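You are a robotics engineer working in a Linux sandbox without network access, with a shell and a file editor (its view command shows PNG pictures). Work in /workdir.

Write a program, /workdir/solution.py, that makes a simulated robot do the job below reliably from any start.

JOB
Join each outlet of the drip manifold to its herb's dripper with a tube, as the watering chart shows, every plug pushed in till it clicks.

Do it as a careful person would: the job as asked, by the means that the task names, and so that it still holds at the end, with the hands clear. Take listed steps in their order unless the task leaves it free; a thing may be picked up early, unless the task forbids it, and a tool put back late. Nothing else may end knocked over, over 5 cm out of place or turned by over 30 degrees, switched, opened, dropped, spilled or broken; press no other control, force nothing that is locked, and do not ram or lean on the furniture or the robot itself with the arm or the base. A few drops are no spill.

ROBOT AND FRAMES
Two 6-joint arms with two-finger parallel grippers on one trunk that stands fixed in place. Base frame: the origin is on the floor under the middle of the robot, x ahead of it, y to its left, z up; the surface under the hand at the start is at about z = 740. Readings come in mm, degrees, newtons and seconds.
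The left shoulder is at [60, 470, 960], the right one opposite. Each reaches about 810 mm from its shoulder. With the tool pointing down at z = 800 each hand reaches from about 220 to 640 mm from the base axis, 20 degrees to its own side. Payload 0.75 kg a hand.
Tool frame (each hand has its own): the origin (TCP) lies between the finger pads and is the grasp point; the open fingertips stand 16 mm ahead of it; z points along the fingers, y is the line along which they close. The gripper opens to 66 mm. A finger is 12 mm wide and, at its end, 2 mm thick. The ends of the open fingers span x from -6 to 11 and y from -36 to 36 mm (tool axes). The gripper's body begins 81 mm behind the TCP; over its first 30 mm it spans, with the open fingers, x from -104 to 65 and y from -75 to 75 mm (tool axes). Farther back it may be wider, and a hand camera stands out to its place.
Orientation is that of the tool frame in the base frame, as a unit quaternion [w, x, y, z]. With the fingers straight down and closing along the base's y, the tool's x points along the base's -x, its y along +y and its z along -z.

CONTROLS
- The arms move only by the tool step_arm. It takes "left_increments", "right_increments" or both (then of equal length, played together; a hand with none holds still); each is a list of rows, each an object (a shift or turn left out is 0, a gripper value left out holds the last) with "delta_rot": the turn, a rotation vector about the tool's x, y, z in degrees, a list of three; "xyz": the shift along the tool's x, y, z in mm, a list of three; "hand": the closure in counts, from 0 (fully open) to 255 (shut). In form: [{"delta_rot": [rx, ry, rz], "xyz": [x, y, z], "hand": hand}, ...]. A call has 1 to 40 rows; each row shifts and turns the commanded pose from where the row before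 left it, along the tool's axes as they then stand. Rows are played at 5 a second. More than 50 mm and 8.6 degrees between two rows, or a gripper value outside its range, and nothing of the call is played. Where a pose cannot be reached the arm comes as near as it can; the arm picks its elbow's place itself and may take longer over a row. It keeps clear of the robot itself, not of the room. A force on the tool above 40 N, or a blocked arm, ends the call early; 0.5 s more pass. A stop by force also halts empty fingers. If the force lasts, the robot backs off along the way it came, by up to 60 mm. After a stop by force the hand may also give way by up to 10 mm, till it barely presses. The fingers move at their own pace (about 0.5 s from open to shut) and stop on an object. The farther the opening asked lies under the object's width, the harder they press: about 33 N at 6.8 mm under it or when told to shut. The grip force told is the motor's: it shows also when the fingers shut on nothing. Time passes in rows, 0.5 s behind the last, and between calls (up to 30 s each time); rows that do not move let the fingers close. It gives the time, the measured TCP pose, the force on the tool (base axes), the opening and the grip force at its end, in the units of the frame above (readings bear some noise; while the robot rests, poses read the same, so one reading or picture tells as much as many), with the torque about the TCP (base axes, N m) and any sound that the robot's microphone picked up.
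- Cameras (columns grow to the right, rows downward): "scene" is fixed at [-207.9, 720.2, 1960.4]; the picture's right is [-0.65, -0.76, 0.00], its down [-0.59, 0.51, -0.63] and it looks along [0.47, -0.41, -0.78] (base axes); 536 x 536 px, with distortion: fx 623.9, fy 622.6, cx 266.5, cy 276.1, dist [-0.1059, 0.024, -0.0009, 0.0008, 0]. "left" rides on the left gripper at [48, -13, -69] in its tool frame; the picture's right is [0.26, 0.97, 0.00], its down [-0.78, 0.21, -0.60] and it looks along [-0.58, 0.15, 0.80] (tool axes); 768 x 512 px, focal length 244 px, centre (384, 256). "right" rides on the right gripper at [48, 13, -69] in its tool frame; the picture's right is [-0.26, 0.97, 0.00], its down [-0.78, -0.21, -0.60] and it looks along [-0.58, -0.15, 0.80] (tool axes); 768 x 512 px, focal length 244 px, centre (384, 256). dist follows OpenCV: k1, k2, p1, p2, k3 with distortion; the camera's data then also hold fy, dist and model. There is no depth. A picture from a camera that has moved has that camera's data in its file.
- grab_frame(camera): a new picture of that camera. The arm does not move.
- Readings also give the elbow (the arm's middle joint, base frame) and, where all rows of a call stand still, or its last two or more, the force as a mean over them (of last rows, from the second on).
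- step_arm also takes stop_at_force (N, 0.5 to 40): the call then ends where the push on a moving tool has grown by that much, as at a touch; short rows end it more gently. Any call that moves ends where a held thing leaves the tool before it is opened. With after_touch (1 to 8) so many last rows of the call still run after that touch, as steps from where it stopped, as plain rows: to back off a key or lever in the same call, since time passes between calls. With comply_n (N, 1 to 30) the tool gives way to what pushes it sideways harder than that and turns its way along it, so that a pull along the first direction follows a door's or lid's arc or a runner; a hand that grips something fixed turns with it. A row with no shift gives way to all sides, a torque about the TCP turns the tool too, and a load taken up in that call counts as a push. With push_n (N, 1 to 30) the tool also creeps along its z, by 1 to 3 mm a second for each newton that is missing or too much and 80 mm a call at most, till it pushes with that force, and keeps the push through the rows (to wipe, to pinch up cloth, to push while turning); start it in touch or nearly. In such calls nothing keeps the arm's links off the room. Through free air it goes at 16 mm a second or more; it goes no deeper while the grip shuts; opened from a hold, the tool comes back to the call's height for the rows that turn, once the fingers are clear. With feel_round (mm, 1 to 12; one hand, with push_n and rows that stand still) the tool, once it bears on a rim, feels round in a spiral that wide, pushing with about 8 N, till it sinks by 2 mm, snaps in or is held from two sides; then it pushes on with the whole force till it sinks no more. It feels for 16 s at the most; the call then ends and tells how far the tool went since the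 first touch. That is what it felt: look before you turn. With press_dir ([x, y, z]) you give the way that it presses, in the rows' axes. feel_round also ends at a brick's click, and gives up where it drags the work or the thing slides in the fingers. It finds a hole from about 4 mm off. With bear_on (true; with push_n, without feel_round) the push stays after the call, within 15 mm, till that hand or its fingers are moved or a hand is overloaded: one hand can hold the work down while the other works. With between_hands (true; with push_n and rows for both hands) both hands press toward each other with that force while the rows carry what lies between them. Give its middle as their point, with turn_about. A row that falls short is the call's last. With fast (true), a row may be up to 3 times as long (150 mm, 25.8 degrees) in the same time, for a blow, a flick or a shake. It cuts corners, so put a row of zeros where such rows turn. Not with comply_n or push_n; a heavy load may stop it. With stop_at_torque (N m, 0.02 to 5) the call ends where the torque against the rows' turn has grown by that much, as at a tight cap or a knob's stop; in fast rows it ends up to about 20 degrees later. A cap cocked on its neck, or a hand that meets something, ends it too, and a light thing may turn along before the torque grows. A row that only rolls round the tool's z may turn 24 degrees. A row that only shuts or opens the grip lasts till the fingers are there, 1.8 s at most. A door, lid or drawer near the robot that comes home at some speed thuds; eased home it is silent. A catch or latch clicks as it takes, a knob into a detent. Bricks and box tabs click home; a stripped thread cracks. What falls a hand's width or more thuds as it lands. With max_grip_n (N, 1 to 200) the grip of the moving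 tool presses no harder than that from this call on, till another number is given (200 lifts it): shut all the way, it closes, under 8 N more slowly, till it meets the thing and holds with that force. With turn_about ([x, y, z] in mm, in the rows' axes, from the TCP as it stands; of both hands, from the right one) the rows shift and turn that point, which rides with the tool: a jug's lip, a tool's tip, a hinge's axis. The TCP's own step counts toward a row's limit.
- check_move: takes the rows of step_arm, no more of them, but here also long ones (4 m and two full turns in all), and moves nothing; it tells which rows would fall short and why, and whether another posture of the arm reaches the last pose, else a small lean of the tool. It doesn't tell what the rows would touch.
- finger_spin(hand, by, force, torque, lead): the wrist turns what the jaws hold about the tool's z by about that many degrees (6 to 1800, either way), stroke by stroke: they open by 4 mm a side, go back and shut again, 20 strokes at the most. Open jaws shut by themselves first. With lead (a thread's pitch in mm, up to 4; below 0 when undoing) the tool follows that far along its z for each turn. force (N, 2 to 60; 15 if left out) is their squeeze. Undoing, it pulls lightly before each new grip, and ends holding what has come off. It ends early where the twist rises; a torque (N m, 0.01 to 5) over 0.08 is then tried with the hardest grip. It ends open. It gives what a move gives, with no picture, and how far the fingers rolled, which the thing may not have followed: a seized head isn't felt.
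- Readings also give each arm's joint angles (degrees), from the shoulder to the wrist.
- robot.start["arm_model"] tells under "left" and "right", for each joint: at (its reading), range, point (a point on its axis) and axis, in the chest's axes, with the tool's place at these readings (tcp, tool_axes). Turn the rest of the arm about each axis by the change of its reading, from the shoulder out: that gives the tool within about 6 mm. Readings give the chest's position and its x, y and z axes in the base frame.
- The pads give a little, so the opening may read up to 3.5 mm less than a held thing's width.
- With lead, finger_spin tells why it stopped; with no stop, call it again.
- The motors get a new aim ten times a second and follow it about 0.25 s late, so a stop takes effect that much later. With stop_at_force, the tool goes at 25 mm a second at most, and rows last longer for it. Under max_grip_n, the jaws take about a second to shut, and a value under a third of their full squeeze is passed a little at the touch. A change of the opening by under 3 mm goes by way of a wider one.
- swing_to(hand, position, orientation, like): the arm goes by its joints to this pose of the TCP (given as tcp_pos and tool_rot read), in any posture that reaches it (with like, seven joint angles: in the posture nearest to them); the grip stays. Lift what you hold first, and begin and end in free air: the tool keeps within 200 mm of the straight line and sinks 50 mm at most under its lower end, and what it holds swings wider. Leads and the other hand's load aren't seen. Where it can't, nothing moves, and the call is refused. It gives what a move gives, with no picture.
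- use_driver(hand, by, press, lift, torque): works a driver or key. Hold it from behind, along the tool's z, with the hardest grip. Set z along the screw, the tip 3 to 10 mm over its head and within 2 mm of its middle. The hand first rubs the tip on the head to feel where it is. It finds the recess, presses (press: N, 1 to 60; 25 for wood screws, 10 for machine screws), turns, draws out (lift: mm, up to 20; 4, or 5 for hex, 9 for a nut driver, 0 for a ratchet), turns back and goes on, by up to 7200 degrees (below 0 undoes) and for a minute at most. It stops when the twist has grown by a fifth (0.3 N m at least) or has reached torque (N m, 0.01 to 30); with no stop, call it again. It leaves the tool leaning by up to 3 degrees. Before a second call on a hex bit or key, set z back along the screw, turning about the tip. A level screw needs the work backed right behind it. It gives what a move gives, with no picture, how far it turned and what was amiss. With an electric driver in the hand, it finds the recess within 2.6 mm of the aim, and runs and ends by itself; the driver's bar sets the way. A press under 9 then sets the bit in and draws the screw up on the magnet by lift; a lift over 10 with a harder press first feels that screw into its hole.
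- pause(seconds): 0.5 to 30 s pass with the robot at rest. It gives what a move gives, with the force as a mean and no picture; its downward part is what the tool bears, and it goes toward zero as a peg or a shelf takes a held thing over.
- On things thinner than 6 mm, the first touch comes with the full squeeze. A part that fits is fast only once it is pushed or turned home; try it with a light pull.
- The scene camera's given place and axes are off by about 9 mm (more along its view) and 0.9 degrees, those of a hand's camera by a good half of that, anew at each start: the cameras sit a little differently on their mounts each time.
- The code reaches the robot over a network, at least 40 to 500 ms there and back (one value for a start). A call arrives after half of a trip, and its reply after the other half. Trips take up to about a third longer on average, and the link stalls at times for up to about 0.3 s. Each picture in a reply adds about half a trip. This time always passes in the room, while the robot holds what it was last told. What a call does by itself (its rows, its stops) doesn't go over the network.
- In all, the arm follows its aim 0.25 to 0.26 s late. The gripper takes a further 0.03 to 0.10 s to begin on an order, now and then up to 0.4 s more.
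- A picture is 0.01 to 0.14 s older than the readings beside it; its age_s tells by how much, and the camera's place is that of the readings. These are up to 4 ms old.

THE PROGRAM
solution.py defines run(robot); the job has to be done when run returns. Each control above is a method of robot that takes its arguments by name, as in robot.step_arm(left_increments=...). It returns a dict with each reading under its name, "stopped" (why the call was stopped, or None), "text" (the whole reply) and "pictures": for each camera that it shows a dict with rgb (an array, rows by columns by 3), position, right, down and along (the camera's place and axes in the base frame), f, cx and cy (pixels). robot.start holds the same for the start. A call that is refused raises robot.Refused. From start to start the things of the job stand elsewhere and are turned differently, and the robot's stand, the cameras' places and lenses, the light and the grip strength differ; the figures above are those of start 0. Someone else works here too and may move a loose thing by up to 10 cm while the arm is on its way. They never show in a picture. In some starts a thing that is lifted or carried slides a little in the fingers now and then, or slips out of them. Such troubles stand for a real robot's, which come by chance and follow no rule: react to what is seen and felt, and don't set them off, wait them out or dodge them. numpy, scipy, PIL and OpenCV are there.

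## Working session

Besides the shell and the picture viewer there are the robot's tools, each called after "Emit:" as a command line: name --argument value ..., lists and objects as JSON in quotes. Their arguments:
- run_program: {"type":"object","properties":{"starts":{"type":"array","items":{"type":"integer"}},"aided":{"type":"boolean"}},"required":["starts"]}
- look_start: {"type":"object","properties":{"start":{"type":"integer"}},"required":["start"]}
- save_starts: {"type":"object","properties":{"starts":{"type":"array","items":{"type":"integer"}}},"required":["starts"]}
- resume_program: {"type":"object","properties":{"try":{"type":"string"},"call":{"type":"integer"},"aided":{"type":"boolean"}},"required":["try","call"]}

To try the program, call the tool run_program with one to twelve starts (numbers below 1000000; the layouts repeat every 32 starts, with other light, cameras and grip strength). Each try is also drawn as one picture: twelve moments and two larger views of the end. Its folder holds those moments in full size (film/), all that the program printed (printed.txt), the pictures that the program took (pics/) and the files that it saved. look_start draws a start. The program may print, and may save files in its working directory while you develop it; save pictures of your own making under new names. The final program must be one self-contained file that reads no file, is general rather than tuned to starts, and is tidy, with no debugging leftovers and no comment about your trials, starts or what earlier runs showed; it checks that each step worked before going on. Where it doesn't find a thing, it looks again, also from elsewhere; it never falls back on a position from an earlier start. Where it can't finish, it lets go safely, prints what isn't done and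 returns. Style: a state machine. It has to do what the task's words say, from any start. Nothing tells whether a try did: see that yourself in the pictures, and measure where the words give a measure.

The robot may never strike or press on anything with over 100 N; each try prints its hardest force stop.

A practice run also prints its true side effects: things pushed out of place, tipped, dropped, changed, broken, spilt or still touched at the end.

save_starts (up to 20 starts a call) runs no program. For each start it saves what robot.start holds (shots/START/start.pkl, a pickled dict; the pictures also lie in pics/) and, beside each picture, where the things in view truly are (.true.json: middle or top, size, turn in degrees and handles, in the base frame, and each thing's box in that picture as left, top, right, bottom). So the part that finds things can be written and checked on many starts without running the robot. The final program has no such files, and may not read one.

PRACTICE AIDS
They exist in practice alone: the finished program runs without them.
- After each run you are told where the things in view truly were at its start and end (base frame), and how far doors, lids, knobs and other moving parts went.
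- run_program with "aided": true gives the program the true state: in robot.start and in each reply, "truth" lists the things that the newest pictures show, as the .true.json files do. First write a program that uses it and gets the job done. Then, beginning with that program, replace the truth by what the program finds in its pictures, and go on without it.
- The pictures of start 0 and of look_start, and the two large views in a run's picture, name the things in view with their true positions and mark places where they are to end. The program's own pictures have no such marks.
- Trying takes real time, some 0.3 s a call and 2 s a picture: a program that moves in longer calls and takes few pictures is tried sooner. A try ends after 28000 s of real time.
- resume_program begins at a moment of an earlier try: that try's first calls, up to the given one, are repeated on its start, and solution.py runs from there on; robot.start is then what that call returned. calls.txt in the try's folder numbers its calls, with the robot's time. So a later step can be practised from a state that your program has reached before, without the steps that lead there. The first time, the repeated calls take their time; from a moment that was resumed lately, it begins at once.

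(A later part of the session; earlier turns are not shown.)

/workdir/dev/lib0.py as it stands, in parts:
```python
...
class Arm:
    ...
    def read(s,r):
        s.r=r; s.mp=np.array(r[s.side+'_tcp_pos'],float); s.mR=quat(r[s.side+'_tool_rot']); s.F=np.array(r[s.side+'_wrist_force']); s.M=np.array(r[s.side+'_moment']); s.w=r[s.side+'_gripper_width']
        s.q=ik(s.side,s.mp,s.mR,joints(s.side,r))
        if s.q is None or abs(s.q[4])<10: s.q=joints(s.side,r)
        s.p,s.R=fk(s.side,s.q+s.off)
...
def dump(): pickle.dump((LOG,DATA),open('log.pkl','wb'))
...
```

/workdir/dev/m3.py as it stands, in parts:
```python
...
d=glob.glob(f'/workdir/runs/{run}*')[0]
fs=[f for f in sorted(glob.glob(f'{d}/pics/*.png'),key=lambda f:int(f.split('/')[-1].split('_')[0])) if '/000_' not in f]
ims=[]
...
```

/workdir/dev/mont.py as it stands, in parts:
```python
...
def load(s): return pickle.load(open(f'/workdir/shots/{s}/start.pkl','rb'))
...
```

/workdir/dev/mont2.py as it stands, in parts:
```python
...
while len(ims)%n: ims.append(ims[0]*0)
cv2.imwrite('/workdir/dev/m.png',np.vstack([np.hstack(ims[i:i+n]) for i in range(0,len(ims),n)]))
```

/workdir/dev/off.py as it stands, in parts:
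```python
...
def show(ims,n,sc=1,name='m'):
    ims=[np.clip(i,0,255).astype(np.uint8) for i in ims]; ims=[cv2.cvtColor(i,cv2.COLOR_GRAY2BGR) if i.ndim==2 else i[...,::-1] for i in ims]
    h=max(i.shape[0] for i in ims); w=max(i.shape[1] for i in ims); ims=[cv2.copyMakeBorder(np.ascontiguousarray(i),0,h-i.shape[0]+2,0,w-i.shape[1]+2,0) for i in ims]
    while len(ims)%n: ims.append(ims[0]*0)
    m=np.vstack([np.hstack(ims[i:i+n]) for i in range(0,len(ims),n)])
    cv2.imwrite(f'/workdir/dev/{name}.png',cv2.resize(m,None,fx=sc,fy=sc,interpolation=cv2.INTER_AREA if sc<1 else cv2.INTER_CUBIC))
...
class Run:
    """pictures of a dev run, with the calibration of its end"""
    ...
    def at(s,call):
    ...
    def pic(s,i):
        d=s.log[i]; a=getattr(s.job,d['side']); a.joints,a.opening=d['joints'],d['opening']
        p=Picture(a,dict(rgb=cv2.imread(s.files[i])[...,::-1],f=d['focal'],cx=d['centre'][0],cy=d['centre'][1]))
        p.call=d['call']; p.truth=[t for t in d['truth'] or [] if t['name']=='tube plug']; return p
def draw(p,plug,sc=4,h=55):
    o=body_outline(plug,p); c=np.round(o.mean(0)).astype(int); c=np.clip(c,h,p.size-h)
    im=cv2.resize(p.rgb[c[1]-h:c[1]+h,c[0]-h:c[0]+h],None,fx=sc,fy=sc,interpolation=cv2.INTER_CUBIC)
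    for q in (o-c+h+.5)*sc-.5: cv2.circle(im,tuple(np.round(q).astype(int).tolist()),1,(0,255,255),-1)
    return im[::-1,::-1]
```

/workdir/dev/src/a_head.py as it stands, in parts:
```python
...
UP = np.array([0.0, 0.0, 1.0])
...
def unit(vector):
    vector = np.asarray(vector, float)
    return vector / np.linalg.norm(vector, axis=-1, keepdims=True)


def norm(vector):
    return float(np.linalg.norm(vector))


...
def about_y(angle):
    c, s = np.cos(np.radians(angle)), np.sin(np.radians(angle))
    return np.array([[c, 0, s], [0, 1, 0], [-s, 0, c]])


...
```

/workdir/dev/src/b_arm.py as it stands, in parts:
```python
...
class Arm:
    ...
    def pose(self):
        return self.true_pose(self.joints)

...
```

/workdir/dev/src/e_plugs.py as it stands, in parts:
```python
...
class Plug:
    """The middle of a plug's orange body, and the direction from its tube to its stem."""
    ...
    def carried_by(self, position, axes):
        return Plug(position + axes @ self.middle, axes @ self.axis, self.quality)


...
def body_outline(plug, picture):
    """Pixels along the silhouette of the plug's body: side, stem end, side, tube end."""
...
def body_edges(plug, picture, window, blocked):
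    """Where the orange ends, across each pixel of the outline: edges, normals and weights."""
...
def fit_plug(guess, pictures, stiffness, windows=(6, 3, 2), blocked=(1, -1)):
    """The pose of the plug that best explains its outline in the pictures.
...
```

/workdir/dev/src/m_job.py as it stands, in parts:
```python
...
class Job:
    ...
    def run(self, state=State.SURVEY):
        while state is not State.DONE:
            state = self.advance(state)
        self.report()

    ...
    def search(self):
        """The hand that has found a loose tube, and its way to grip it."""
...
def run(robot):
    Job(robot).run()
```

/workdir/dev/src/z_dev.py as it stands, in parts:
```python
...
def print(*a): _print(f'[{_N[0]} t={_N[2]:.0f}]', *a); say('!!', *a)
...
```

```bash
cd /workdir; awk '$1>=357 && $1<=386 || /^==|^    |^!!/' runs/022_start4/out.txt | sed -n '/== FETCH call 35[0-9]\|== FETCH call 36[0-9]/,/!! TAKE/p' | cut -c1-200 | head -60; grep -n "PIC" runs/022_start4/out.txt | tail -32 | cut -c1-120 | head -12
```

```text
== FETCH call 359 outlet 1 real 1998
360 t=536 l37 [ 345  351 1029] F=[-3  1 -3] w=26.5
361 t=537 r1 [ 346 -245 1033] F=[ 0 -2 -1] w=66.0
362 t=539 r3 [ 387 -242 1004] F=[-4 -2 -2] w=66.0
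363 PIC 115 right
    plan_pick [ 401.6 -165.2  746.9] [-95 -32   0] q=0.92 -> [ 463.3 -150.3  743.1] tail 64.0 open 24.0 cost 0.7 z [   0.    0. -100.]
    plan_pick [ 389.9 -129.   746.8] [-95 -32  -1] q=0.89 -> [ 443.6 -114.   743.1] tail 56.0 open 24.0 cost 0.9 z [ 21.   3. -98.]
364 t=541 r6 [ 472 -141  853] F=[-6 -5  0] w=66.0
365 PIC 116 right
    plan_pick [ 403.6 -165.7  744.7] [-95 -31   4] q=1.00 -> [ 457.5 -151.5  738.6] tail 56.0 open 24.0 cost 0.5 z [ 21.   2. -98.]
    plan_pick [ 391.3 -130.   746.9] [-95 -31   0] q=0.64 -> [ 444.8 -113.9  742.7] tail 56.0 open 24.0 cost 1.9 z [ 21.   3. -98.]
366 t=542 r3 [ 453 -147  772] F=[ 4  3 -1] w=66.0
367 PIC 117 right
    plan_pick [ 402.2 -167.2  745.7] [-95 -32   0] q=1.00 -> [ 463.9 -152.1  741.9] tail 64.0 open 24.0 cost 0.3 z [   0.    0. -100.]
368 t=544 r1 [ 453 -147  772] F=[ 2  2 -1] w=24.1
369 t=545 r3 [ 472 -145  777] F=[-5 -3  0] w=24.1
370 t=546 r1 [ 471 -144  775] F=[-5 -3  1] w=24.1
371 t=546 r1 [ 472 -144  772] F=[2 1 1] w=24.1
372 t=547 r1 [ 470 -146  769] F=[ 4  4 -2] w=24.1
    settled [-0.3 -0.6 -2.3]
373 t=550 r12 [ 472 -145  757] F=[1 1 2] w=24.0 stopped in row 12 (right hand): the force on the tool changed by as much as was asked; the commanded pose now lies on the row's line, as far along as th
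374 t=551 r1 [ 472 -145  758] F=[1 2 0] w=3.4
375 t=555 r17 [ 326 -150 1175] F=[ 0  0 -2] w=3.2
== PRESENT call 375 outlet 1 real 2054
376 t=557 r6 [ 300    8 1201] F=[-1 -6 -4] w=3.2
== TAKE call 376 outlet 1 real 2061
377 t=558 l1 [ 346  351 1031] F=[ 0 -1  0] w=65.5
378 t=562 l15 [ 378  166 1010] F=[-3  2  0] w=65.5
379 PIC 118 left (353, 37, 993, 22) (267, -19, 1145, 56)
    plugs_in_air  exp [354.1  34.4 975. ] [   0    0 -100] q=1.00
380 t=563
381 PIC 119 left (353, 37, 994, 22) (267, -19, 1145, 56)
    plugs_in_air  exp [354.1  34.4 975. ] [   0    0 -100] q=1.00
382 t=565
383 PIC 120 left (353, 37, 994, 22) (267, -18, 1145, 56)
    plugs_in_air  exp [354.1  34.4 975. ] [   0    0 -100] q=1.00
384 t=567
!! TAKE: the hanging plug is not seen
599:334 PIC 108 left (362, 177, 903, 18)
606:337 PIC 109 left (362, 176, 902, 17)
610:339 PIC 110 left (362, 177, 902, 14)
617:343 PIC 111 left (401, 82, 877, 13)
622:345 PIC 112 left
635:352 PIC 113 left (382, 81, 896, 22)
640:354 PIC 114 left
653:363 PIC 115 right
657:365 PIC 116 right
661:367 PIC 117 right
677:379 PIC 118 left (353, 37, 993, 22) (267, -19, 1145, 56)
680:381 PIC 119 left (353, 37, 994, 22) (267, -19, 1145, 56)
```

View /workdir/runs/022_start4/film.png

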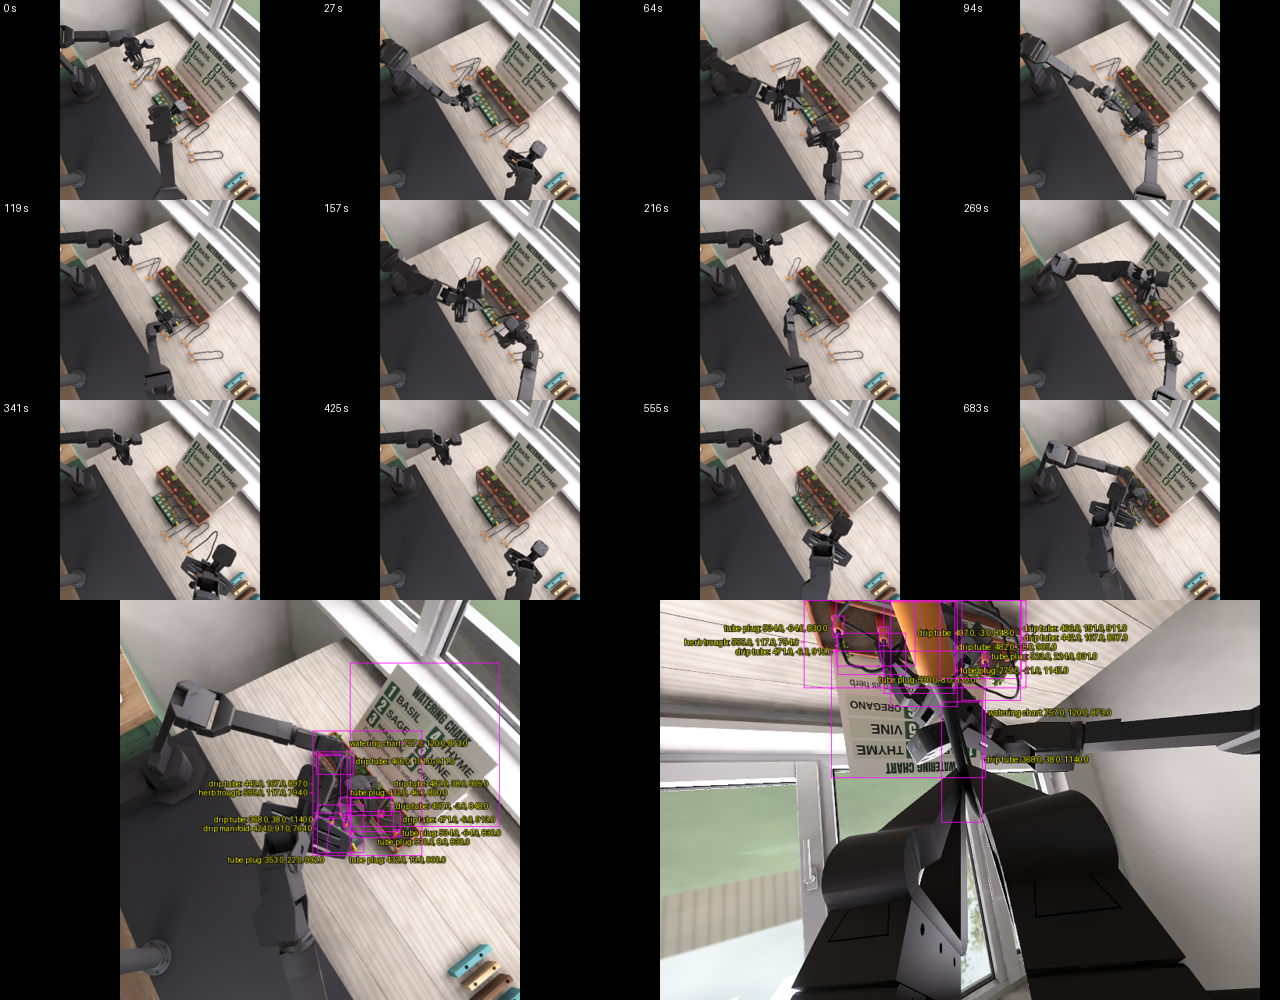

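```bash
cd /workdir; for s in 0 3; do grep -B4 '^!!' runs/022_start$s/out.txt | grep 'PIC\|!!' | cut -c1-110 | grep -v "Not done"; done; cat > dev/m4.py <<'EOF'
import cv2,sys,numpy as np,glob
# m4.py ncols scale run:ordinal ...
n=int(sys.argv[1]); sc=float(sys.argv[2]); ims=[]
for a in sys.argv[3:]:
    if ':' in a: run,a=a.split(':')
    d=glob.glob(f'/workdir/runs/{run.replace("_","_start")}')[0]
    fs=[f for f in sorted(glob.glob(f'{d}/pics/*.png'),key=lambda f:int(f.split('/')[-1].split('_')[0])) if '/000_' not in f]
    im=cv2.imread(fs[int(a)])[::-1,::-1]
    im=cv2.resize(im,None,fx=sc,fy=sc,interpolation=cv2.INTER_AREA if sc<1 else cv2.INTER_CUBIC)
    cv2.putText(im,f'{run}:{a}',(5,20),0,0.6,(0,255,255),2); ims.append(im)
while len(ims)%n: ims.append(ims[0]*0)
cv2.imwrite('/workdir/dev/m.png',np.vstack([np.hstack(ims[i:i+n]) for i in range(0,len(ims),n)]))
EOF
```

```text
34 PIC 15 left
!! FETCH: the tube is not where it was
93 PIC 33 right (405, -16, 880, 3)
!! INSERT: the outlets are not clearly in sight
97 PIC 34 right (389, -17, 892, 2)
!! INSERT: the outlets are not clearly in sight
101 PIC 35 right (372, -17, 908, 2)
!! INSERT: the outlets are not clearly in sight
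105 PIC 36 right (357, -17, 925, 3)
!! INSERT: the outlets are not clearly in sight
117 PIC 38 right
!! UNPLUG: a move was stopped: stopped in row 4 (right hand): the force on the tool passed its limit at 40 N (
!! INSERT: the plug has not clicked
!! INSERT: the plug has not clicked
135 PIC 45 right (440, 27, 1075, 46) (516, -55, 894, 33)
!! INSERT: the plug is not clearly seen between the fingers
!! INSERT: the plug has not clicked
146 PIC 48 right (438, 28, 1079, 46) (505, -69, 898, 57)
!! INSERT: the right arm does not reach dripper 5
!! INSERT: the plug has not clicked
!! INSERT: the plug has not clicked
358 PIC 109 left (357, 171, 908, 23)
!! INSERT: the outlets are not clearly in sight
362 PIC 110 left (343, 172, 922, 21)
!! INSERT: the outlets are not clearly in sight
385 PIC 115 right (296, 26, 1182, 20) (295, -32, 1007, 56)
!! TAKE: the hanging plug is not seen
397 PIC 118 right (300, 30, 1180, 21) (295, -32, 1007, 56)
!! TAKE: the hanging plug is not seen
```

```bash
cd /workdir; python dev/m4.py 3 0.6 022_4:118 022_0:15 33 35 38 022_3:45 48 109 115
```

```text
(no output)
```

View /workdir/dev/m.png

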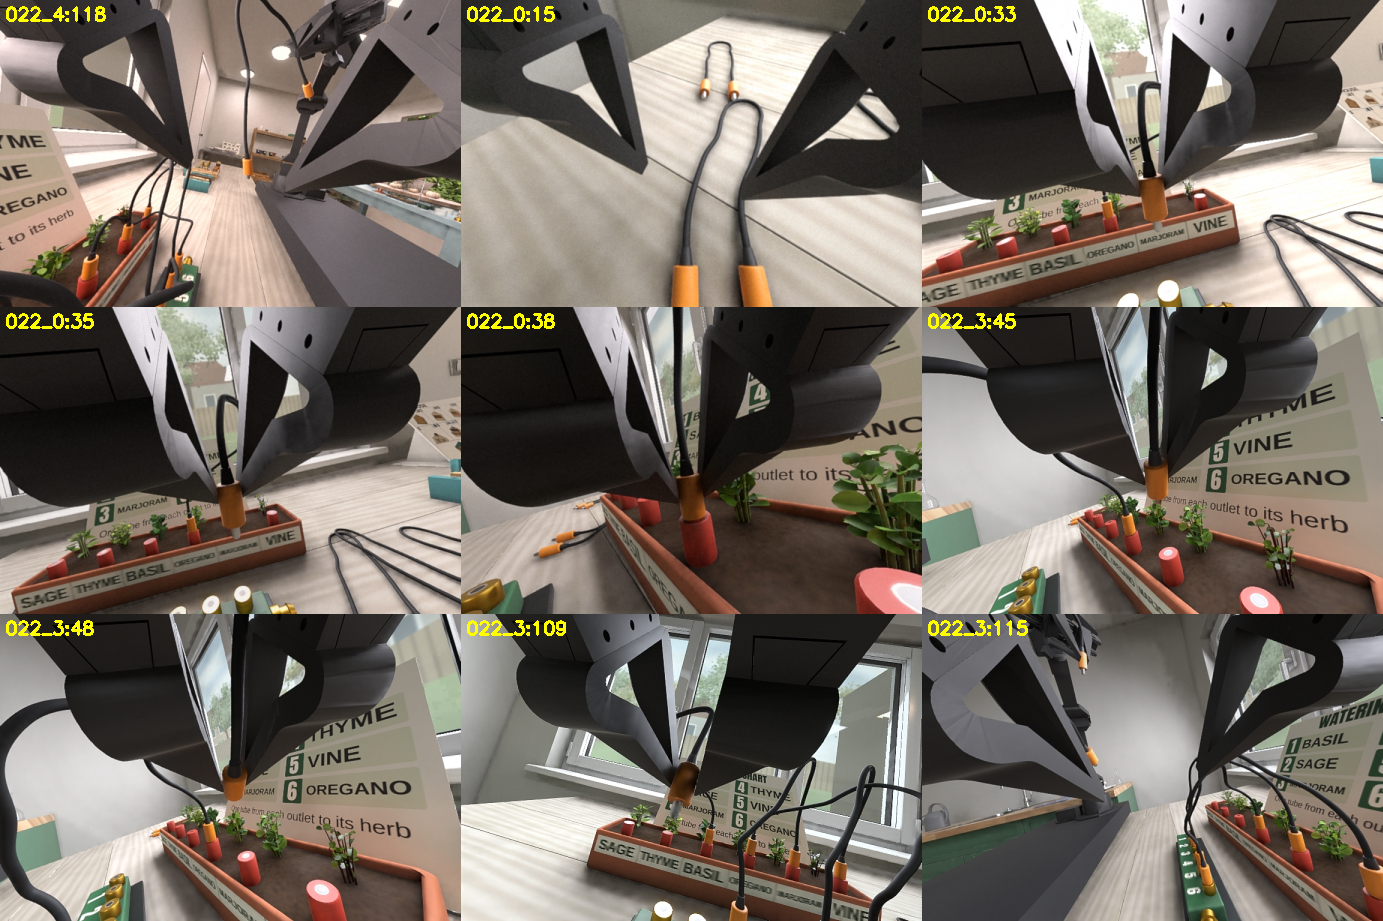

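```bash
cd /workdir; cat > dev/lg.py <<'EOF'
import sys,re,glob
# lg.py run_start from to
L=open(glob.glob('/workdir/runs/'+sys.argv[1].replace('_','_start'))[0]+'/out.txt').read().split('\n')
rs=[(int(a),int(b)) for a,b in zip(sys.argv[2::2],sys.argv[3::2])]; c=0
for l in L:
    m=re.match(r'(\d+) ',l)
    if m: c=int(m[1])
    if any(a<=c<=b for a,b in rs) and not re.match(r'\d+ t=\d+$',l):
        l=re.sub(r'stopped in row \d+ \(\w+ hand\): ','STOP ',l); l=re.sub(r'; the commanded pose.*','',l); l=re.sub(r'the \w+ tool went since the first touch','went',l); l=re.sub(r' +',' ',l).replace('[ ','[').replace('it sank and bears again, or is held from two sides','sank')
        print(l[:190])
EOF
python dev/lg.py 022_3 50 68 121 132 334 345; echo; python dev/lg.py 022_0 86 93
```

```text
50 t=63 r1 [338 -47 1011] F=[1 1 -2] w=44.1
 merged [348. -33.1 1000.8] [-60 13 -79] q=1.00
51 t=64 r2 [341 -32 1010] F=[0 0 2] w=44.1
 merged [348. -33.1 1000.8] [-60 13 -79] q=1.00
52 PIC 20 right (258, 7, 1145, 65) (346, -33, 1000, 38)
 plugs_in_air [348.4 -29.7 1000.6] [-60 19 -78] q=0.86 exp [348. -33.1 1000.8] [-60 13 -79] q=1.00
 merged [347.7 -31.1 1000.9] [-61 15 -78] q=1.00
53 t=65 r1 [341 -31 1010] F=[0 -1 1] w=12.9
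54 PIC 21 right (258, 4, 1143, 62) (345, -36, 998, 8)
 plug_in_hand [10.5 -0.2 12. ] pitch 51 q=0.81 exp [7.6 -0. 12.9] pitch 49 q=1.00
== CARRY call 54 outlet 5 real 177
55 t=68 l15 [462 76 1124] F=[4 -5 2] w=3.5 r15 [511 22 906] F=[0 -2 2] w=12.9
== INSERT call 55 outlet 5 real 189
56 PIC 22 right (423, 92, 1085, 65) (518, 15, 892, 5)
 plug_in_hand [10.6 -0.1 11.8] pitch 53 q=0.72 exp [10.5 -0.2 12. ] pitch 51 q=0.81
 socket_top [542.2 56. 819. ] moved [1. -0.1 0. ]
57 t=70 r4 [524 54 875] F=[-5 -5 2] w=12.9
58 PIC 23 right (423, 89, 1084, 63) (531, 48, 861, 4)
 plug_in_hand [10.7 -0.1 11.7] pitch 53 q=0.69 exp [10.6 -0.1 11.8] pitch 53 q=0.72
 socket_top [542.5 56.1 819.1] moved [0.3 0.1 0.1]
59 t=71 r3 [531 64 860] F=[-7 -6 2] w=12.9
60 t=77 r5 [533 68 846] F=[-2 -2 0] w=12.5 went: [1.1, 1.4, -5.2] STOP sank
61 t=79 r6 [533 67 879] F=[1 2 1] w=12.9
!! INSERT: the plug has not clicked
== RECOVER call 61 outlet 5 real 231
== CARRY call 62 outlet 5 real 237
63 t=81 l3 [459 73 1125] F=[3 -2 1] w=3.5 r3 [507 23 905] F=[5 6 -1] w=12.9
== INSERT call 63 outlet 5 real 242
64 PIC 24 right (420, 90, 1087, 65) (514, 16, 892, 7)
 plug_in_hand [10.7 -0.1 10.6] pitch 54 q=0.72 exp [10.7 -0.1 11.7] pitch 53 q=0.69
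 socket_top [541.7 55.5 819. ] moved [0.5 -0.6 0. ]
65 t=83 r4 [525 52 877] F=[-5 -6 1] w=12.9
66 PIC 25 right (420, 86, 1085, 62) (532, 45, 864, 6)
 plug_in_hand [10.9 -0.1 10.2] pitch 57 q=0.75 exp [10.7 -0.1 10.6] pitch 54 q=0.72
 socket_top [542.3 55.9 819.1] moved [0.6 0.4 0.1]
67 t=84 r3 [530 63 861] F=[-5 -5 3] w=12.9
68 t=93 r5 [529 63 838] F=[-2 -1 3] w=12.5 went: [-1.2, -2.3, -7.9] heard: snap STOP sank
121 t=176 r1 [334 -64 983] F=[4 2 -1] w=43.7
 merged [349.8 -44.8 975.5] [-15 11 -98] q=1.00
122 t=176 r2 [340 -44 982] F=[-1 -4 -1] w=43.7
 merged [349.8 -44.8 975.5] [-15 11 -98] q=1.00
123 PIC 41 right (268, 15, 1139, 47) (348, -45, 974, 12)
 plugs_in_air [350.8 -42.5 975.3] [-16 11 -98] q=0.92 exp [349.8 -44.8 975.5] [-15 11 -98] q=1.00
 merged [349.8 -44.5 975.7] [-15 13 -98] q=1.00
124 t=178 r1 [340 -42 983] F=[-4 -3 1] w=12.5
125 PIC 42 right (268, 15, 1139, 47) (346, -44, 974, 9)
 plug_in_hand [9.3 -0.2 11.7] pitch 51 q=0.83 exp [9. -0. 10.9] pitch 49 q=1.00
== CARRY call 125 outlet 2 real 525
126 t=182 l15 [469 7 1121] F=[6 -6 3] w=3.5 r15 [509 -50 902] F=[1 0 2] w=12.5
== INSERT call 126 outlet 2 real 535
127 PIC 43 right (444, 30, 1074, 47) (516, -55, 890, 6)
 plug_in_hand [9.6 -0.2 11.9] pitch 53 q=0.78 exp [9.3 -0.2 11.7] pitch 51 q=0.83
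 socket_top [542.8 -16.1 819. ] moved [0.7 -0.2 0. ]
128 t=183 r4 [524 -21 870] F=[-3 -3 2] w=12.5
129 PIC 44 right (444, 30, 1074, 48) (532, -26, 859, 8)
 plug_in_hand [9.7 -0.2 12.1] pitch 54 q=0.81 exp [9.6 -0.2 11.9] pitch 53 q=0.78
 socket_top [542.9 -16.1 819.1] moved [0.1 0. 0.1]
130 t=184 r3 [531 -10 857] F=[-4 -3 2] w=12.5
131 t=194 r5 [530 -10 837] F=[-1 -1 3] w=12.9 went: [-1.0, -2.3, -10.3] STOP sank
132 t=196 r6 [530 -10 874] F=[2 2 0] w=12.9
!! INSERT: the plug has not clicked
== RECOVER call 132 outlet 2 real 587
334 PIC 103 left (347, 146, 909, 21)
 plugs_in_air [353.7 143.9 910. ] [-27 -19 -95] q=0.72 exp [352.6 145.8 910.6] [-24 -22 -95] q=1.00
 merged [352.6 146. 910.4] [-23 -23 -95] q=1.00
335 t=489 l1 [353 149 927] F=[0 2 0] w=12.5
336 PIC 104 left (349, 147, 909, 14)
 plug_in_hand [7. 0.2 11. ] pitch 52 q=0.69 exp [6.4 -0. 10.6] pitch 49 q=1.00
337 t=490 r1 [337 161 970] F=[0 0 2] w=35.5
338 t=496 r27 [336 -255 1026] F=[0 0 -3] w=35.5
== CARRY call 338 outlet 0 real 1733
339 t=502 l24 [396 166 890] F=[-2 2 0] w=12.5
== INSERT call 339 outlet 0 real 1764
340 PIC 105 left (392, 169, 877, 5)
 plug_in_hand [6.5 1.2 13.9] pitch 50 q=0.53 exp [7. 0.2 11. ] pitch 52 q=0.69
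 follow_manifold [419. 82.] -93.9 [7.3 1.5]
 socket_top [425.2 168.9 789. ] moved [0.3 2.1 0. ]
341 t=503 l4 [406 168 843] F=[1 -1 2] w=12.5
342 PIC 106 left
 plug_in_hand [6.2 1.4 14.5] pitch 50 q=0.69 exp [6.5 1.2 13.9] pitch 50 q=0.53
 socket_top [425.2 169.2 788.6] moved [-0. 0.4 -0.4]
343 t=505 l3 [419 166 828] F=[-2 3 3] w=12.5
344 t=519 l5 [407 162 801] F=[-2 2 3] w=12.9 went: [-13.5, -3.5, -17.8] STOP sank
345 t=520 l5 [406 163 837] F=[2 -2 -4] w=12.9
!! INSERT: the plug has not clicked
== RECOVER call 345 outlet 0 real 1870

86 t=128 r2 [395 6 923] F=[-3 -3 0] w=43.7
 merged [393.6 11.4 907.6] [5 36 -93] q=1.00
87 PIC 31 right (391, 20, 904, 22)
 plugs_in_air [394.3 15.4 907.2] [-1 17 -99] q=0.72 exp [393.6 11.4 907.6] [5 36 -93] q=1.00
 merged [393.3 13. 907.2] [5 32 -95] q=1.00
88 t=130 r1 [395 7 922] F=[-3 -3 2] w=12.6
89 PIC 32 right (391, 20, 904, 22)
 plug_in_hand [9.5 -0.4 16.5] pitch 63 q=0.67 exp [10.3 0. 13.4] pitch 52 q=1.00
90 t=132 l1 [390 9 956] F=[0 1 1] w=35.5
91 t=138 l25 [335 361 1025] F=[-3 2 -2] w=35.5
== CARRY call 91 outlet 5 real 380
92 t=144 r30 [400 -23 895] F=[-2 -6 0] w=12.6
== INSERT call 92 outlet 5 real 401
93 PIC 33 right (405, -16, 880, 3)
 plug_in_hand [9.6 -0.3 16.7] pitch 63 q=0.53 exp [9.5 -0.4 16.5] pitch 63 q=0.67
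!! INSERT: the outlets are not clearly in sight
== RECOVER call 93 outlet 5 real 403
```

```bash
cd /workdir; cat > dev/pushes.py <<'EOF'
import re,glob,sys,numpy as np
np.set_printoptions(precision=1,suppress=True)
for f in sorted(glob.glob(f'/workdir/runs/{sys.argv[1]}_start*/out.txt')):
    L=open(f).read().split('\n'); prev=None; top=None; grip=None; n=0
    for l in L:
        if l.startswith('== INSERT'): n=0
        if 'socket_top' in l: top=np.fromstring(re.search(r'\[(.*?)\]',l)[1],sep=' '); n+=1
        if 'plug_in_hand' in l: grip=re.sub(' +',' ',l.split('hand')[1].split('exp')[0])
        m=re.match(r'(\d+) t=\d+ ([lr])\d+ \[(.*?)\]',l)
        if m:
            p=np.fromstring(m[3],sep=' ')
            w=re.search(r'touch: \[(.*?)\]',l)
            if w:
                w=np.fromstring(w[1],sep=','); print(f.split('/')[-2][9:],m[1],m[2],'drip' if top[2]>800 else 'out ','snap' if 'snap' in l else '----','n',n,'drift',p-prev-w,'went',w,'total',p-prev,grip)
            prev=p
EOF
python dev/pushes.py 022
```

```text
0 71 r drip snap n 2 drift [  3.1   0.2 -11.2] went [-0.1 -0.2 -7.8] total [  3.   0. -19.]  [ 7.6 -0.6 14.9] pitch 54 q=0.72 
3 60 r drip ---- n 2 drift [ 0.9  2.6 -8.8] went [ 1.1  1.4 -5.2] total [  2.   4. -14.]  [10.7 -0.1 11.7] pitch 53 q=0.69 
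3 68 r drip snap n 2 drift [  0.2   2.3 -15.1] went [-1.2 -2.3 -7.9] total [ -1.   0. -23.]  [10.9 -0.1 10.2] pitch 57 q=0.75 
3 94 r out  snap n 2 drift [ 1.2  3.3 -9.6] went [  1.8  -4.3 -12.4] total [  3.  -1. -22.]  [11.1 -0.3 17.9] pitch 56 q=0.69 
3 131 r drip ---- n 2 drift [ 0.   2.3 -9.7] went [ -1.   -2.3 -10.3] total [ -1.   0. -20.]  [ 9.7 -0.2 12.1] pitch 54 q=0.81 
3 142 r drip ---- n 2 drift [ -4.5   6.4 -19.4] went [ 2.5 -0.4 -7.6] total [ -2.   6. -27.]  [-0.5 -1.9 30.2] pitch 56 q=0.50 
3 191 r drip snap n 2 drift [ 0.3  1.5 -8.3] went [ -0.3  -2.5 -11.7] total [  0.  -1. -20.]  [ 8.1 -0.2 12.3] pitch 52 q=0.69 
3 217 r out  snap n 2 drift [ 2.1  2.4 -7.9] went [ 1.9 -1.4 -9.1] total [  4.   1. -17.]  [10.7 -0.2 13.2] pitch 53 q=0.58 
3 254 r drip snap n 2 drift [ 1.1  2.4 -8.5] went [-0.1 -2.4 -9.5] total [  1.   0. -18.]  [ 8.6 -0.7 12.8] pitch 52 q=0.72 
3 280 r out  snap n 2 drift [  1.6   0.2 -11.2] went [ 3.4 -0.2 -6.8] total [  5.   0. -18.]  [10. -0.6 14. ] pitch 54 q=0.69 
3 318 l drip snap n 2 drift [ 3.4 -1.2 -9.8] went [ 0.6 -1.8 -7.2] total [  4.  -3. -17.]  [ 7.4 0.4 13.4] pitch 52 q=0.75 
3 344 l out  ---- n 2 drift [ 1.5 -0.5 -9.2] went [-13.5  -3.5 -17.8] total [-12.  -4. -27.]  [ 6.2 1.4 14.5] pitch 50 q=0.69 
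3 353 l out  ---- n 2 drift [ 2.7 -0.9 -6.8] went [-11.7  -3.1  -9.2] total [ -9.  -4. -16.]  [6. 0.6 8.5] pitch 72 q=0.64 
4 62 r drip snap n 2 drift [  0.6   0.2 -11.2] went [-0.6 -1.2 -7.8] total [  0.  -1. -19.]  [ 4.7 -0.5 17.5] pitch 51 q=0.67 
4 88 r out  snap n 2 drift [ 2.6  2.1 -8.2] went [ 0.4 -3.1 -8.8] total [  3.  -1. -17.]  [ 9.1 -0.4 17.7] pitch 57 q=0.72 
4 127 r drip snap n 2 drift [ -0.8   2.1 -13.1] went [ 1.8  3.9 -6.9] total [  1.   6. -20.]  [ 6.4 -0.4 17.1] pitch 54 q=0.50 
4 155 r out  snap n 2 drift [  2.6   2.8 -11.5] went [ 0.4 -2.8 -9.5] total [  3.   0. -21.]  [ 9.8 0.1 12.8] pitch 53 q=0.78 
4 192 r drip snap n 2 drift [ -0.5   1.3 -12.2] went [ 2.5  4.7 -8.8] total [  2.   6. -21.]  [ 6.6 -0.6 16.3] pitch 57 q=0.72 
4 220 r out  snap n 2 drift [  1.8   3.9 -10.6] went [  2.2  -3.9 -10.4] total [  4.   0. -21.]  [ 9.3 -0. 12.5] pitch 56 q=0.58 
4 256 l drip snap n 2 drift [  1.   -1.4 -12.6] went [ 2.  -3.6 -7.4] total [  3.  -5. -20.]  [ 4.8 0.9 17.5] pitch 52 q=0.69 
4 282 l out  snap n 2 drift [ -1.3   0.5 -10.4] went [ 2.3  0.5 -8.6] total [  1.   1. -19.]  [ 7.7 0. 16.6] pitch 58 q=0.53 
4 321 l drip snap n 2 drift [  1.1  -1.4 -10.3] went [ 0.9 -3.6 -6.7] total [  2.  -5. -17.]  [ 6.8 0.3 13.2] pitch 50 q=0.64 
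4 347 l out  ---- n 2 drift [ 1.1 -1.8 -8.1] went [ 6.9  1.8 -6.9] total [  8.   0. -15.]  [ 7.5 0.1 10.6] pitch 52 q=0.67 
4 356 l out  snap n 2 drift [  2.   -0.1 -12. ] went [ 1.   0.1 -6. ] total [  3.   0. -18.]  [7. 0.1 7.9] pitch 64 q=0.78 
5 60 r drip snap n 2 drift [  1.8   2.  -11.5] went [ 0.2  0.  -7.5] total [  2.   2. -19.]  [ 8.5 -0.5 14. ] pitch 49 q=0.78 
5 88 r out  snap n 2 drift [ 1.3  3.4 -9.6] went [  2.7  -2.4 -10.4] total [  4.   1. -20.]  [10.8 -0. 10.2] pitch 52 q=0.72 
5 127 r drip snap n 2 drift [  0.    2.5 -12.9] went [ 1.   1.5 -8.1] total [  1.   4. -21.]  [ 7.7 -0.3 12.5] pitch 51 q=0.64 
```

```bash
cd /workdir/dev; cat > grips.py <<'EOF'
# builds grips.pkl: in-hand pictures with true pose in the tool frame (from aided runs)
exec(open('off.py').read())
import re
out=[]
for name in sys.argv[1:]:
    R=Run(name); L=open(R.dir+'/out.txt').read().split('\n')
    seated=np.array([t['centre'] for d in R.log for t in d['truth'] or [] if t['name']=='tube plug' and t['tilt']<6 and round(t['centre'][2]) in (800,830,831)]).reshape(-1,3)
    seq=[]
    for k,l in enumerate(L):
        if l.startswith('== TAKE') or l.startswith('== UNPLUG') or 'touch:' in l:
            if seq: out.append(seq)
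            seq=[]
        m=re.match(r'(\d+) PIC (\d+)',l)
        if m and 'plug_in_hand' in L[k+1]:
            j=R.at(int(m[1])); p=R.pic(int(m[2]))
            v=re.findall(r'\[(.*?)\] pitch (\d+)',L[k+1]); est,exp=[(np.fromstring(a,sep=' '),float(b)) for a,b in v]
            mid=p.tool_position+p.tool_axes@est[0]
            t=min(p.truth,key=lambda t:norm(np.array(t['centre'])-mid),default=None)
            if t is None or norm(np.array(t['centre'])-mid)>16: t=None
            top=next((np.fromstring(re.search(r'\[(.*?)\]',x)[1],sep=' ') for x in L[k+1:k+4] if 'socket_top' in x),None)
            true=None
            if t and top is not None and len(seated):
                s=seated[np.linalg.norm(seated-top-11*UP,axis=1)<14]
                if len(s): true=p.tool_axes.T@(top+12*UP+t['centre']-np.median(s,0)-p.tool_position)
            hp=np.degrees(np.arccos(-p.tool_axes[2,2]))
            seq.append(dict(run=name,i=int(m[2]),call=int(m[1]),est=est,exp=exp,hp=hp,tilt=t and t['tilt'],true=true,top=top))
res=[]
for seq in out:
    ok=[d for d in seq if d['tilt'] is not None]
    P=np.arange(25,90,.5); c=sum((np.abs(P-d['hp'])-d['tilt'])**2 for d in ok)+0*P; c2=c+0.01*(P-seq[0]['exp'][1])**2; tp=P[c2.argmin()]
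    tr=[d['true'] for d in seq if d['true'] is not None]
    if not tr: continue
    tr=np.mean(tr,0); res.append((seq,tp,tr))
    print(seq[0]['run'][9:],seq[0]['i'],'o' if seq[-1]['top'] is not None and seq[-1]['top'][2]<800 else 'd','true',tr.round(1),tp,'| take',seq[0]['exp'][0],seq[0]['exp'][1],'| est',seq[-1]['est'][0],[int(d['est'][1]) for d in seq],[(round(d['hp']),d['tilt']) for d in seq])
pickle.dump(res,open('grips.pkl','wb'))
EOF
python grips.py 022_start0 022_start3 022_start4 022_start5 | sed 's/  */ /g'
```

```text
Traceback (most recent call last):
  File "/workdir/dev/grips.py", line 16, in <module>
    v=re.findall(r'\[(.*?)\] pitch (\d+)',L[k+1]); est,exp=[(np.fromstring(a,sep=' '),float(b)) for a,b in v]
                                                             ~~~~~~~~~~~~~^^^^^^^^^^^
ValueError: string or file could not be read to its end due to unmatched data
```

```bash
cd /workdir/dev; sed -i 's/re.findall(r.\\\[(\.\*?)\\\] pitch (\\d+).,/re.findall(r"\\[([^][]*)\\] pitch (-?\\d+)",/' grips.py; grep -n findall grips.py | cut -c1-120; python grips.py 022_start0 022_start3 022_start4 022_start5 | sed 's/  */ /g'
```

```text
16:            v=re.findall(r"\[([^][]*)\] pitch (-?\d+)",L[k+1]); est,exp=[(np.fromstring(a,sep=' '),float(b)) for a,b 
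0 24 d true [ 9. -1. 12.5] 50.0 | take [ 7.9 0. 11.3] 52.0 | est [ 7.6 -0.6 14.9] [52, 54, 54] [(52, 2), (52, 2), (54, 4)]
3 21 d true [11.1 -0.9 13. ] 56.5 | take [ 7.6 -0. 12.9] 49.0 | est [10.7 -0.1 11.7] [51, 53, 53] [(48, 8), (51, 5), (53, 4)]
3 24 d true [11.4 -1. 11.6] 60.0 | take [10.7 -0.1 11.7] 53.0 | est [10.9 -0.1 10.2] [54, 57] [(53, 7), (54, 6)]
3 31 o true [12.3 -0.5 14.7] 50.0 | take [ 9.4 0. 12.5] 49.0 | est [11.1 -0.3 17.9] [57, 56, 56] [(44, 7), (45, 5), (56, 7)]
3 42 d true [10.6 -1.4 12.7] 45.0 | take [ 9. -0. 10.9] 49.0 | est [ 9.7 -0.2 12.1] [51, 53, 54] [(54, 9), (51, 6), (53, 8)]
3 46 d true [ 7.9 -2.1 11.7] 86.5 | take [ 9.7 -0.2 12.1] 54.0 | est [-0.5 -1.9 30.2] [55, 56] [(54, 33), (55, None)]
3 57 d true [ 8.8 -1.1 13.4] 46.0 | take [ 8.4 0. 10.6] 49.0 | est [ 8.1 -0.2 12.3] [50, 50, 52] [(55, 9), (50, 4), (50, 4)]
3 65 o true [12.1 -0.5 10.5] 47.0 | take [10.4 -0. 12.2] 50.0 | est [10.7 -0.2 13.2] [51, 52, 53] [(60, 14), (39, 9), (52, 5)]
3 76 d true [10.1 -2. 12.6] 50.0 | take [ 8.1 -0. 10.7] 49.0 | est [ 8.6 -0.7 12.8] [51, 52, 52] [(51, 1), (51, 1), (52, 2)]
3 84 o true [11.8 -1.1 10.5] 48.5 | take [ 9.9 0. 12.6] 51.0 | est [10. -0.6 14. ] [53, 54, 54] [(60, 12), (41, 8), (54, 5)]
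3 96 d true [ 8.5 -1.2 9.5] 46.5 | take [ 7. -0. 11.4] 49.0 | est [ 7.4 0.4 13.4] [52, 52, 52] [(50, 4), (52, 6), (52, 5)]
4 22 d true [ 5.2 -1.3 16.1] 52.0 | take [ 6.2 0. 12.9] 49.0 | est [ 4.7 -0.5 17.5] [50, 51, 51] [(49, 3), (49, 3), (51, 1)]
4 30 o true [11.2 -0.8 12.9] 52.5 | take [ 8.3 0. 12.4] 52.0 | est [ 9.1 -0.4 17.7] [53, 56, 57] [(54, 3), (41, 12), (56, 3)]
4 42 d true [ 7.9 -2. 14.3] 46.5 | take [ 7.7 -0. 12.4] 49.0 | est [ 6.4 -0.4 17.1] [50, 51, 54] [(53, 6), (50, 4), (51, 4)]
4 51 o true [11.9 0.3 9.5] 48.5 | take [ 9.1 0. 10.6] 50.0 | est [ 9.8 0.1 12.8] [54, 51, 53] [(70, 22), (41, 12), (51, 7)]
4 62 d true [ 8. -0.9 10.7] 44.5 | take [ 7.4 0. 12.3] 49.0 | est [ 6.6 -0.6 16.3] [55, 56, 57] [(52, 7), (55, 11), (56, 12)]
4 71 o true [11. 0.2 8.2] 46.0 | take [ 9.2 -0. 10.8] 50.0 | est [ 9.3 -0. 12.5] [55, 55, 56] [(61, 17), (43, 7), (55, 11)]
4 82 d true [ 7.5 -0.1 11.9] 41.0 | take [ 5.2 -0. 10.4] 47.0 | est [ 4.8 0.9 17.5] [36, 50, 52] [(44, 3), (37, None), (50, 9)]
4 90 o true [ 7.9 -0. 13.1] 44.5 | take [ 6.5 -0. 11.5] 50.0 | est [ 7.7 0. 16.6] [38, 39, 58] [(52, None), (25, 19), (39, 5)]
4 102 d true [ 9.5 0.1 11.2] 43.0 | take [ 7.5 -0. 10.4] 50.0 | est [ 6.8 0.3 13.2] [47, 49, 50] [(51, 7), (47, 6), (48, 5)]
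4 110 o true [8.5 0.4 7.4] 49.0 | take [ 6.4 0. 10.3] 50.0 | est [ 7.5 0.1 10.6] [51, 53, 52] [(62, 14), (39, 13), (53, 6)]
4 113 o true [8.9 1.1 3.5] 62.0 | take [ 7.5 0.1 10.6] 52.0 | est [7. 0.1 7.9] [63, 64] [(40, 22), (63, 1)]
5 21 d true [11. 0.8 8.5] 49.5 | take [ 8. 0. 10.9] 50.0 | est [ 8.5 -0.5 14. ] [50, 50, 49] [(51, 2), (50, 0), (50, 0)]
5 30 o true [13.3 -0.1 6.8] 45.5 | take [10.6 0. 9.6] 50.0 | est [10.8 -0. 10.2] [50, 51, 52] [(57, 13), (38, 12), (51, 8)]
5 42 d true [10.3 0.7 10.1] 48.5 | take [ 7.3 0. 10.5] 49.0 | est [ 7.7 -0.3 12.5] [50, 50, 51] [(56, 8), (50, 1), (50, 1)]
```

```bash
cd /workdir/dev; cat > t2.py <<'EOF'
exec(open('off.py').read())
res=pickle.load(open('grips.pkl','rb')); runs={}; D=[]
for seq,tp,tr in res:
    if tp>70: continue
    for d in seq:
        R=runs.setdefault(d['run'],None) or Run(d['run']); runs[d['run']]=R
        R.at(d['call']); p=R.pic(d['i']); p.arm=type('A',(),dict(mount=p.arm.mount,side=p.arm.side))()
        D.append((p,Plug(tr*[1,0,1],about_y(tp)@UP),Plug(d['exp'][0],about_y(d['exp'][1])@UP),Plug(seq[0]['exp'][0],about_y(seq[0]['exp'][1])@UP),d))
pickle.dump([({**p.__dict__,'arm':(p.arm.mount,p.arm.side),'rgb':p.rgb.astype(np.float16),'truth':None},t.__dict__,e.__dict__,f.__dict__,d) for p,t,e,f,d in D],open('inhand.pkl','wb'))
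offs=[]; ims=[]
for k,(p,t,e,f,d) in enumerate(D):
    # keep the true range and pitch, let the bearing follow the picture
    pose=p.tool_position,p.tool_axes; w=t.carried_by(*pose); sight=unit(w.middle-p.position)
    g=fit_plug(w,[p],lambda q:np.r_[20*(q.middle-w.middle)@sight,500*(q.axis-w.axis)@sight],(6,3,2),(1 if p.arm.mount[0][1]>0 else -1,))
    ed,n,wt=body_edges(g,p,3,(1 if p.arm.mount[0][1]>0 else -1,)); o=((ed-body_outline(g,p))*n).sum(1); o[wt<.5]=np.nan
    offs.append(o)
    if k%6==1: ims.append(draw(p,g,3,52))
offs=np.array(offs).reshape(-1,4,9)
print(len(D)); print(np.nanmedian(offs,0)); print(np.nanstd(offs,0)); print(np.isfinite(offs).mean(0))
show(ims[:12],4)
EOF
python t2.py 2>&1 | grep -v Warn
```

```text
70
[[-0.27 -0.04  0.07  0.29  0.17  0.11  0.15 -0.12 -0.04]
 [-0.75 -0.72 -0.5  -0.43 -0.33 -0.2  -0.26 -0.62 -0.56]
 [-0.    0.03 -0.04  0.18  0.2   0.22  0.05 -0.32 -0.21]
 [-1.24 -1.43 -1.6  -2.03 -2.86 -1.96 -1.93 -1.87 -1.73]]
[[0.49 0.6  0.46 0.81 0.77 0.66 0.72 0.71 0.66]
 [0.97 1.01 1.07 0.81 0.79 0.94 0.75 1.2  0.94]
 [0.85 0.7  0.52 0.69 1.21 0.15 0.35 0.38 0.6 ]
 [1.28 1.25 1.39 1.86 1.92 1.92 1.9  1.38 1.66]]
[[0.79 0.8  0.67 0.57 0.64 0.79 0.94 0.99 0.91]
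 [0.94 0.96 0.91 0.9  0.94 0.9  0.94 0.91 0.89]
 [0.99 0.93 0.9  0.8  0.3  0.2  0.3  0.43 0.5 ]
 [0.6  0.74 0.76 0.69 0.79 0.67 0.74 0.8  0.79]]
```

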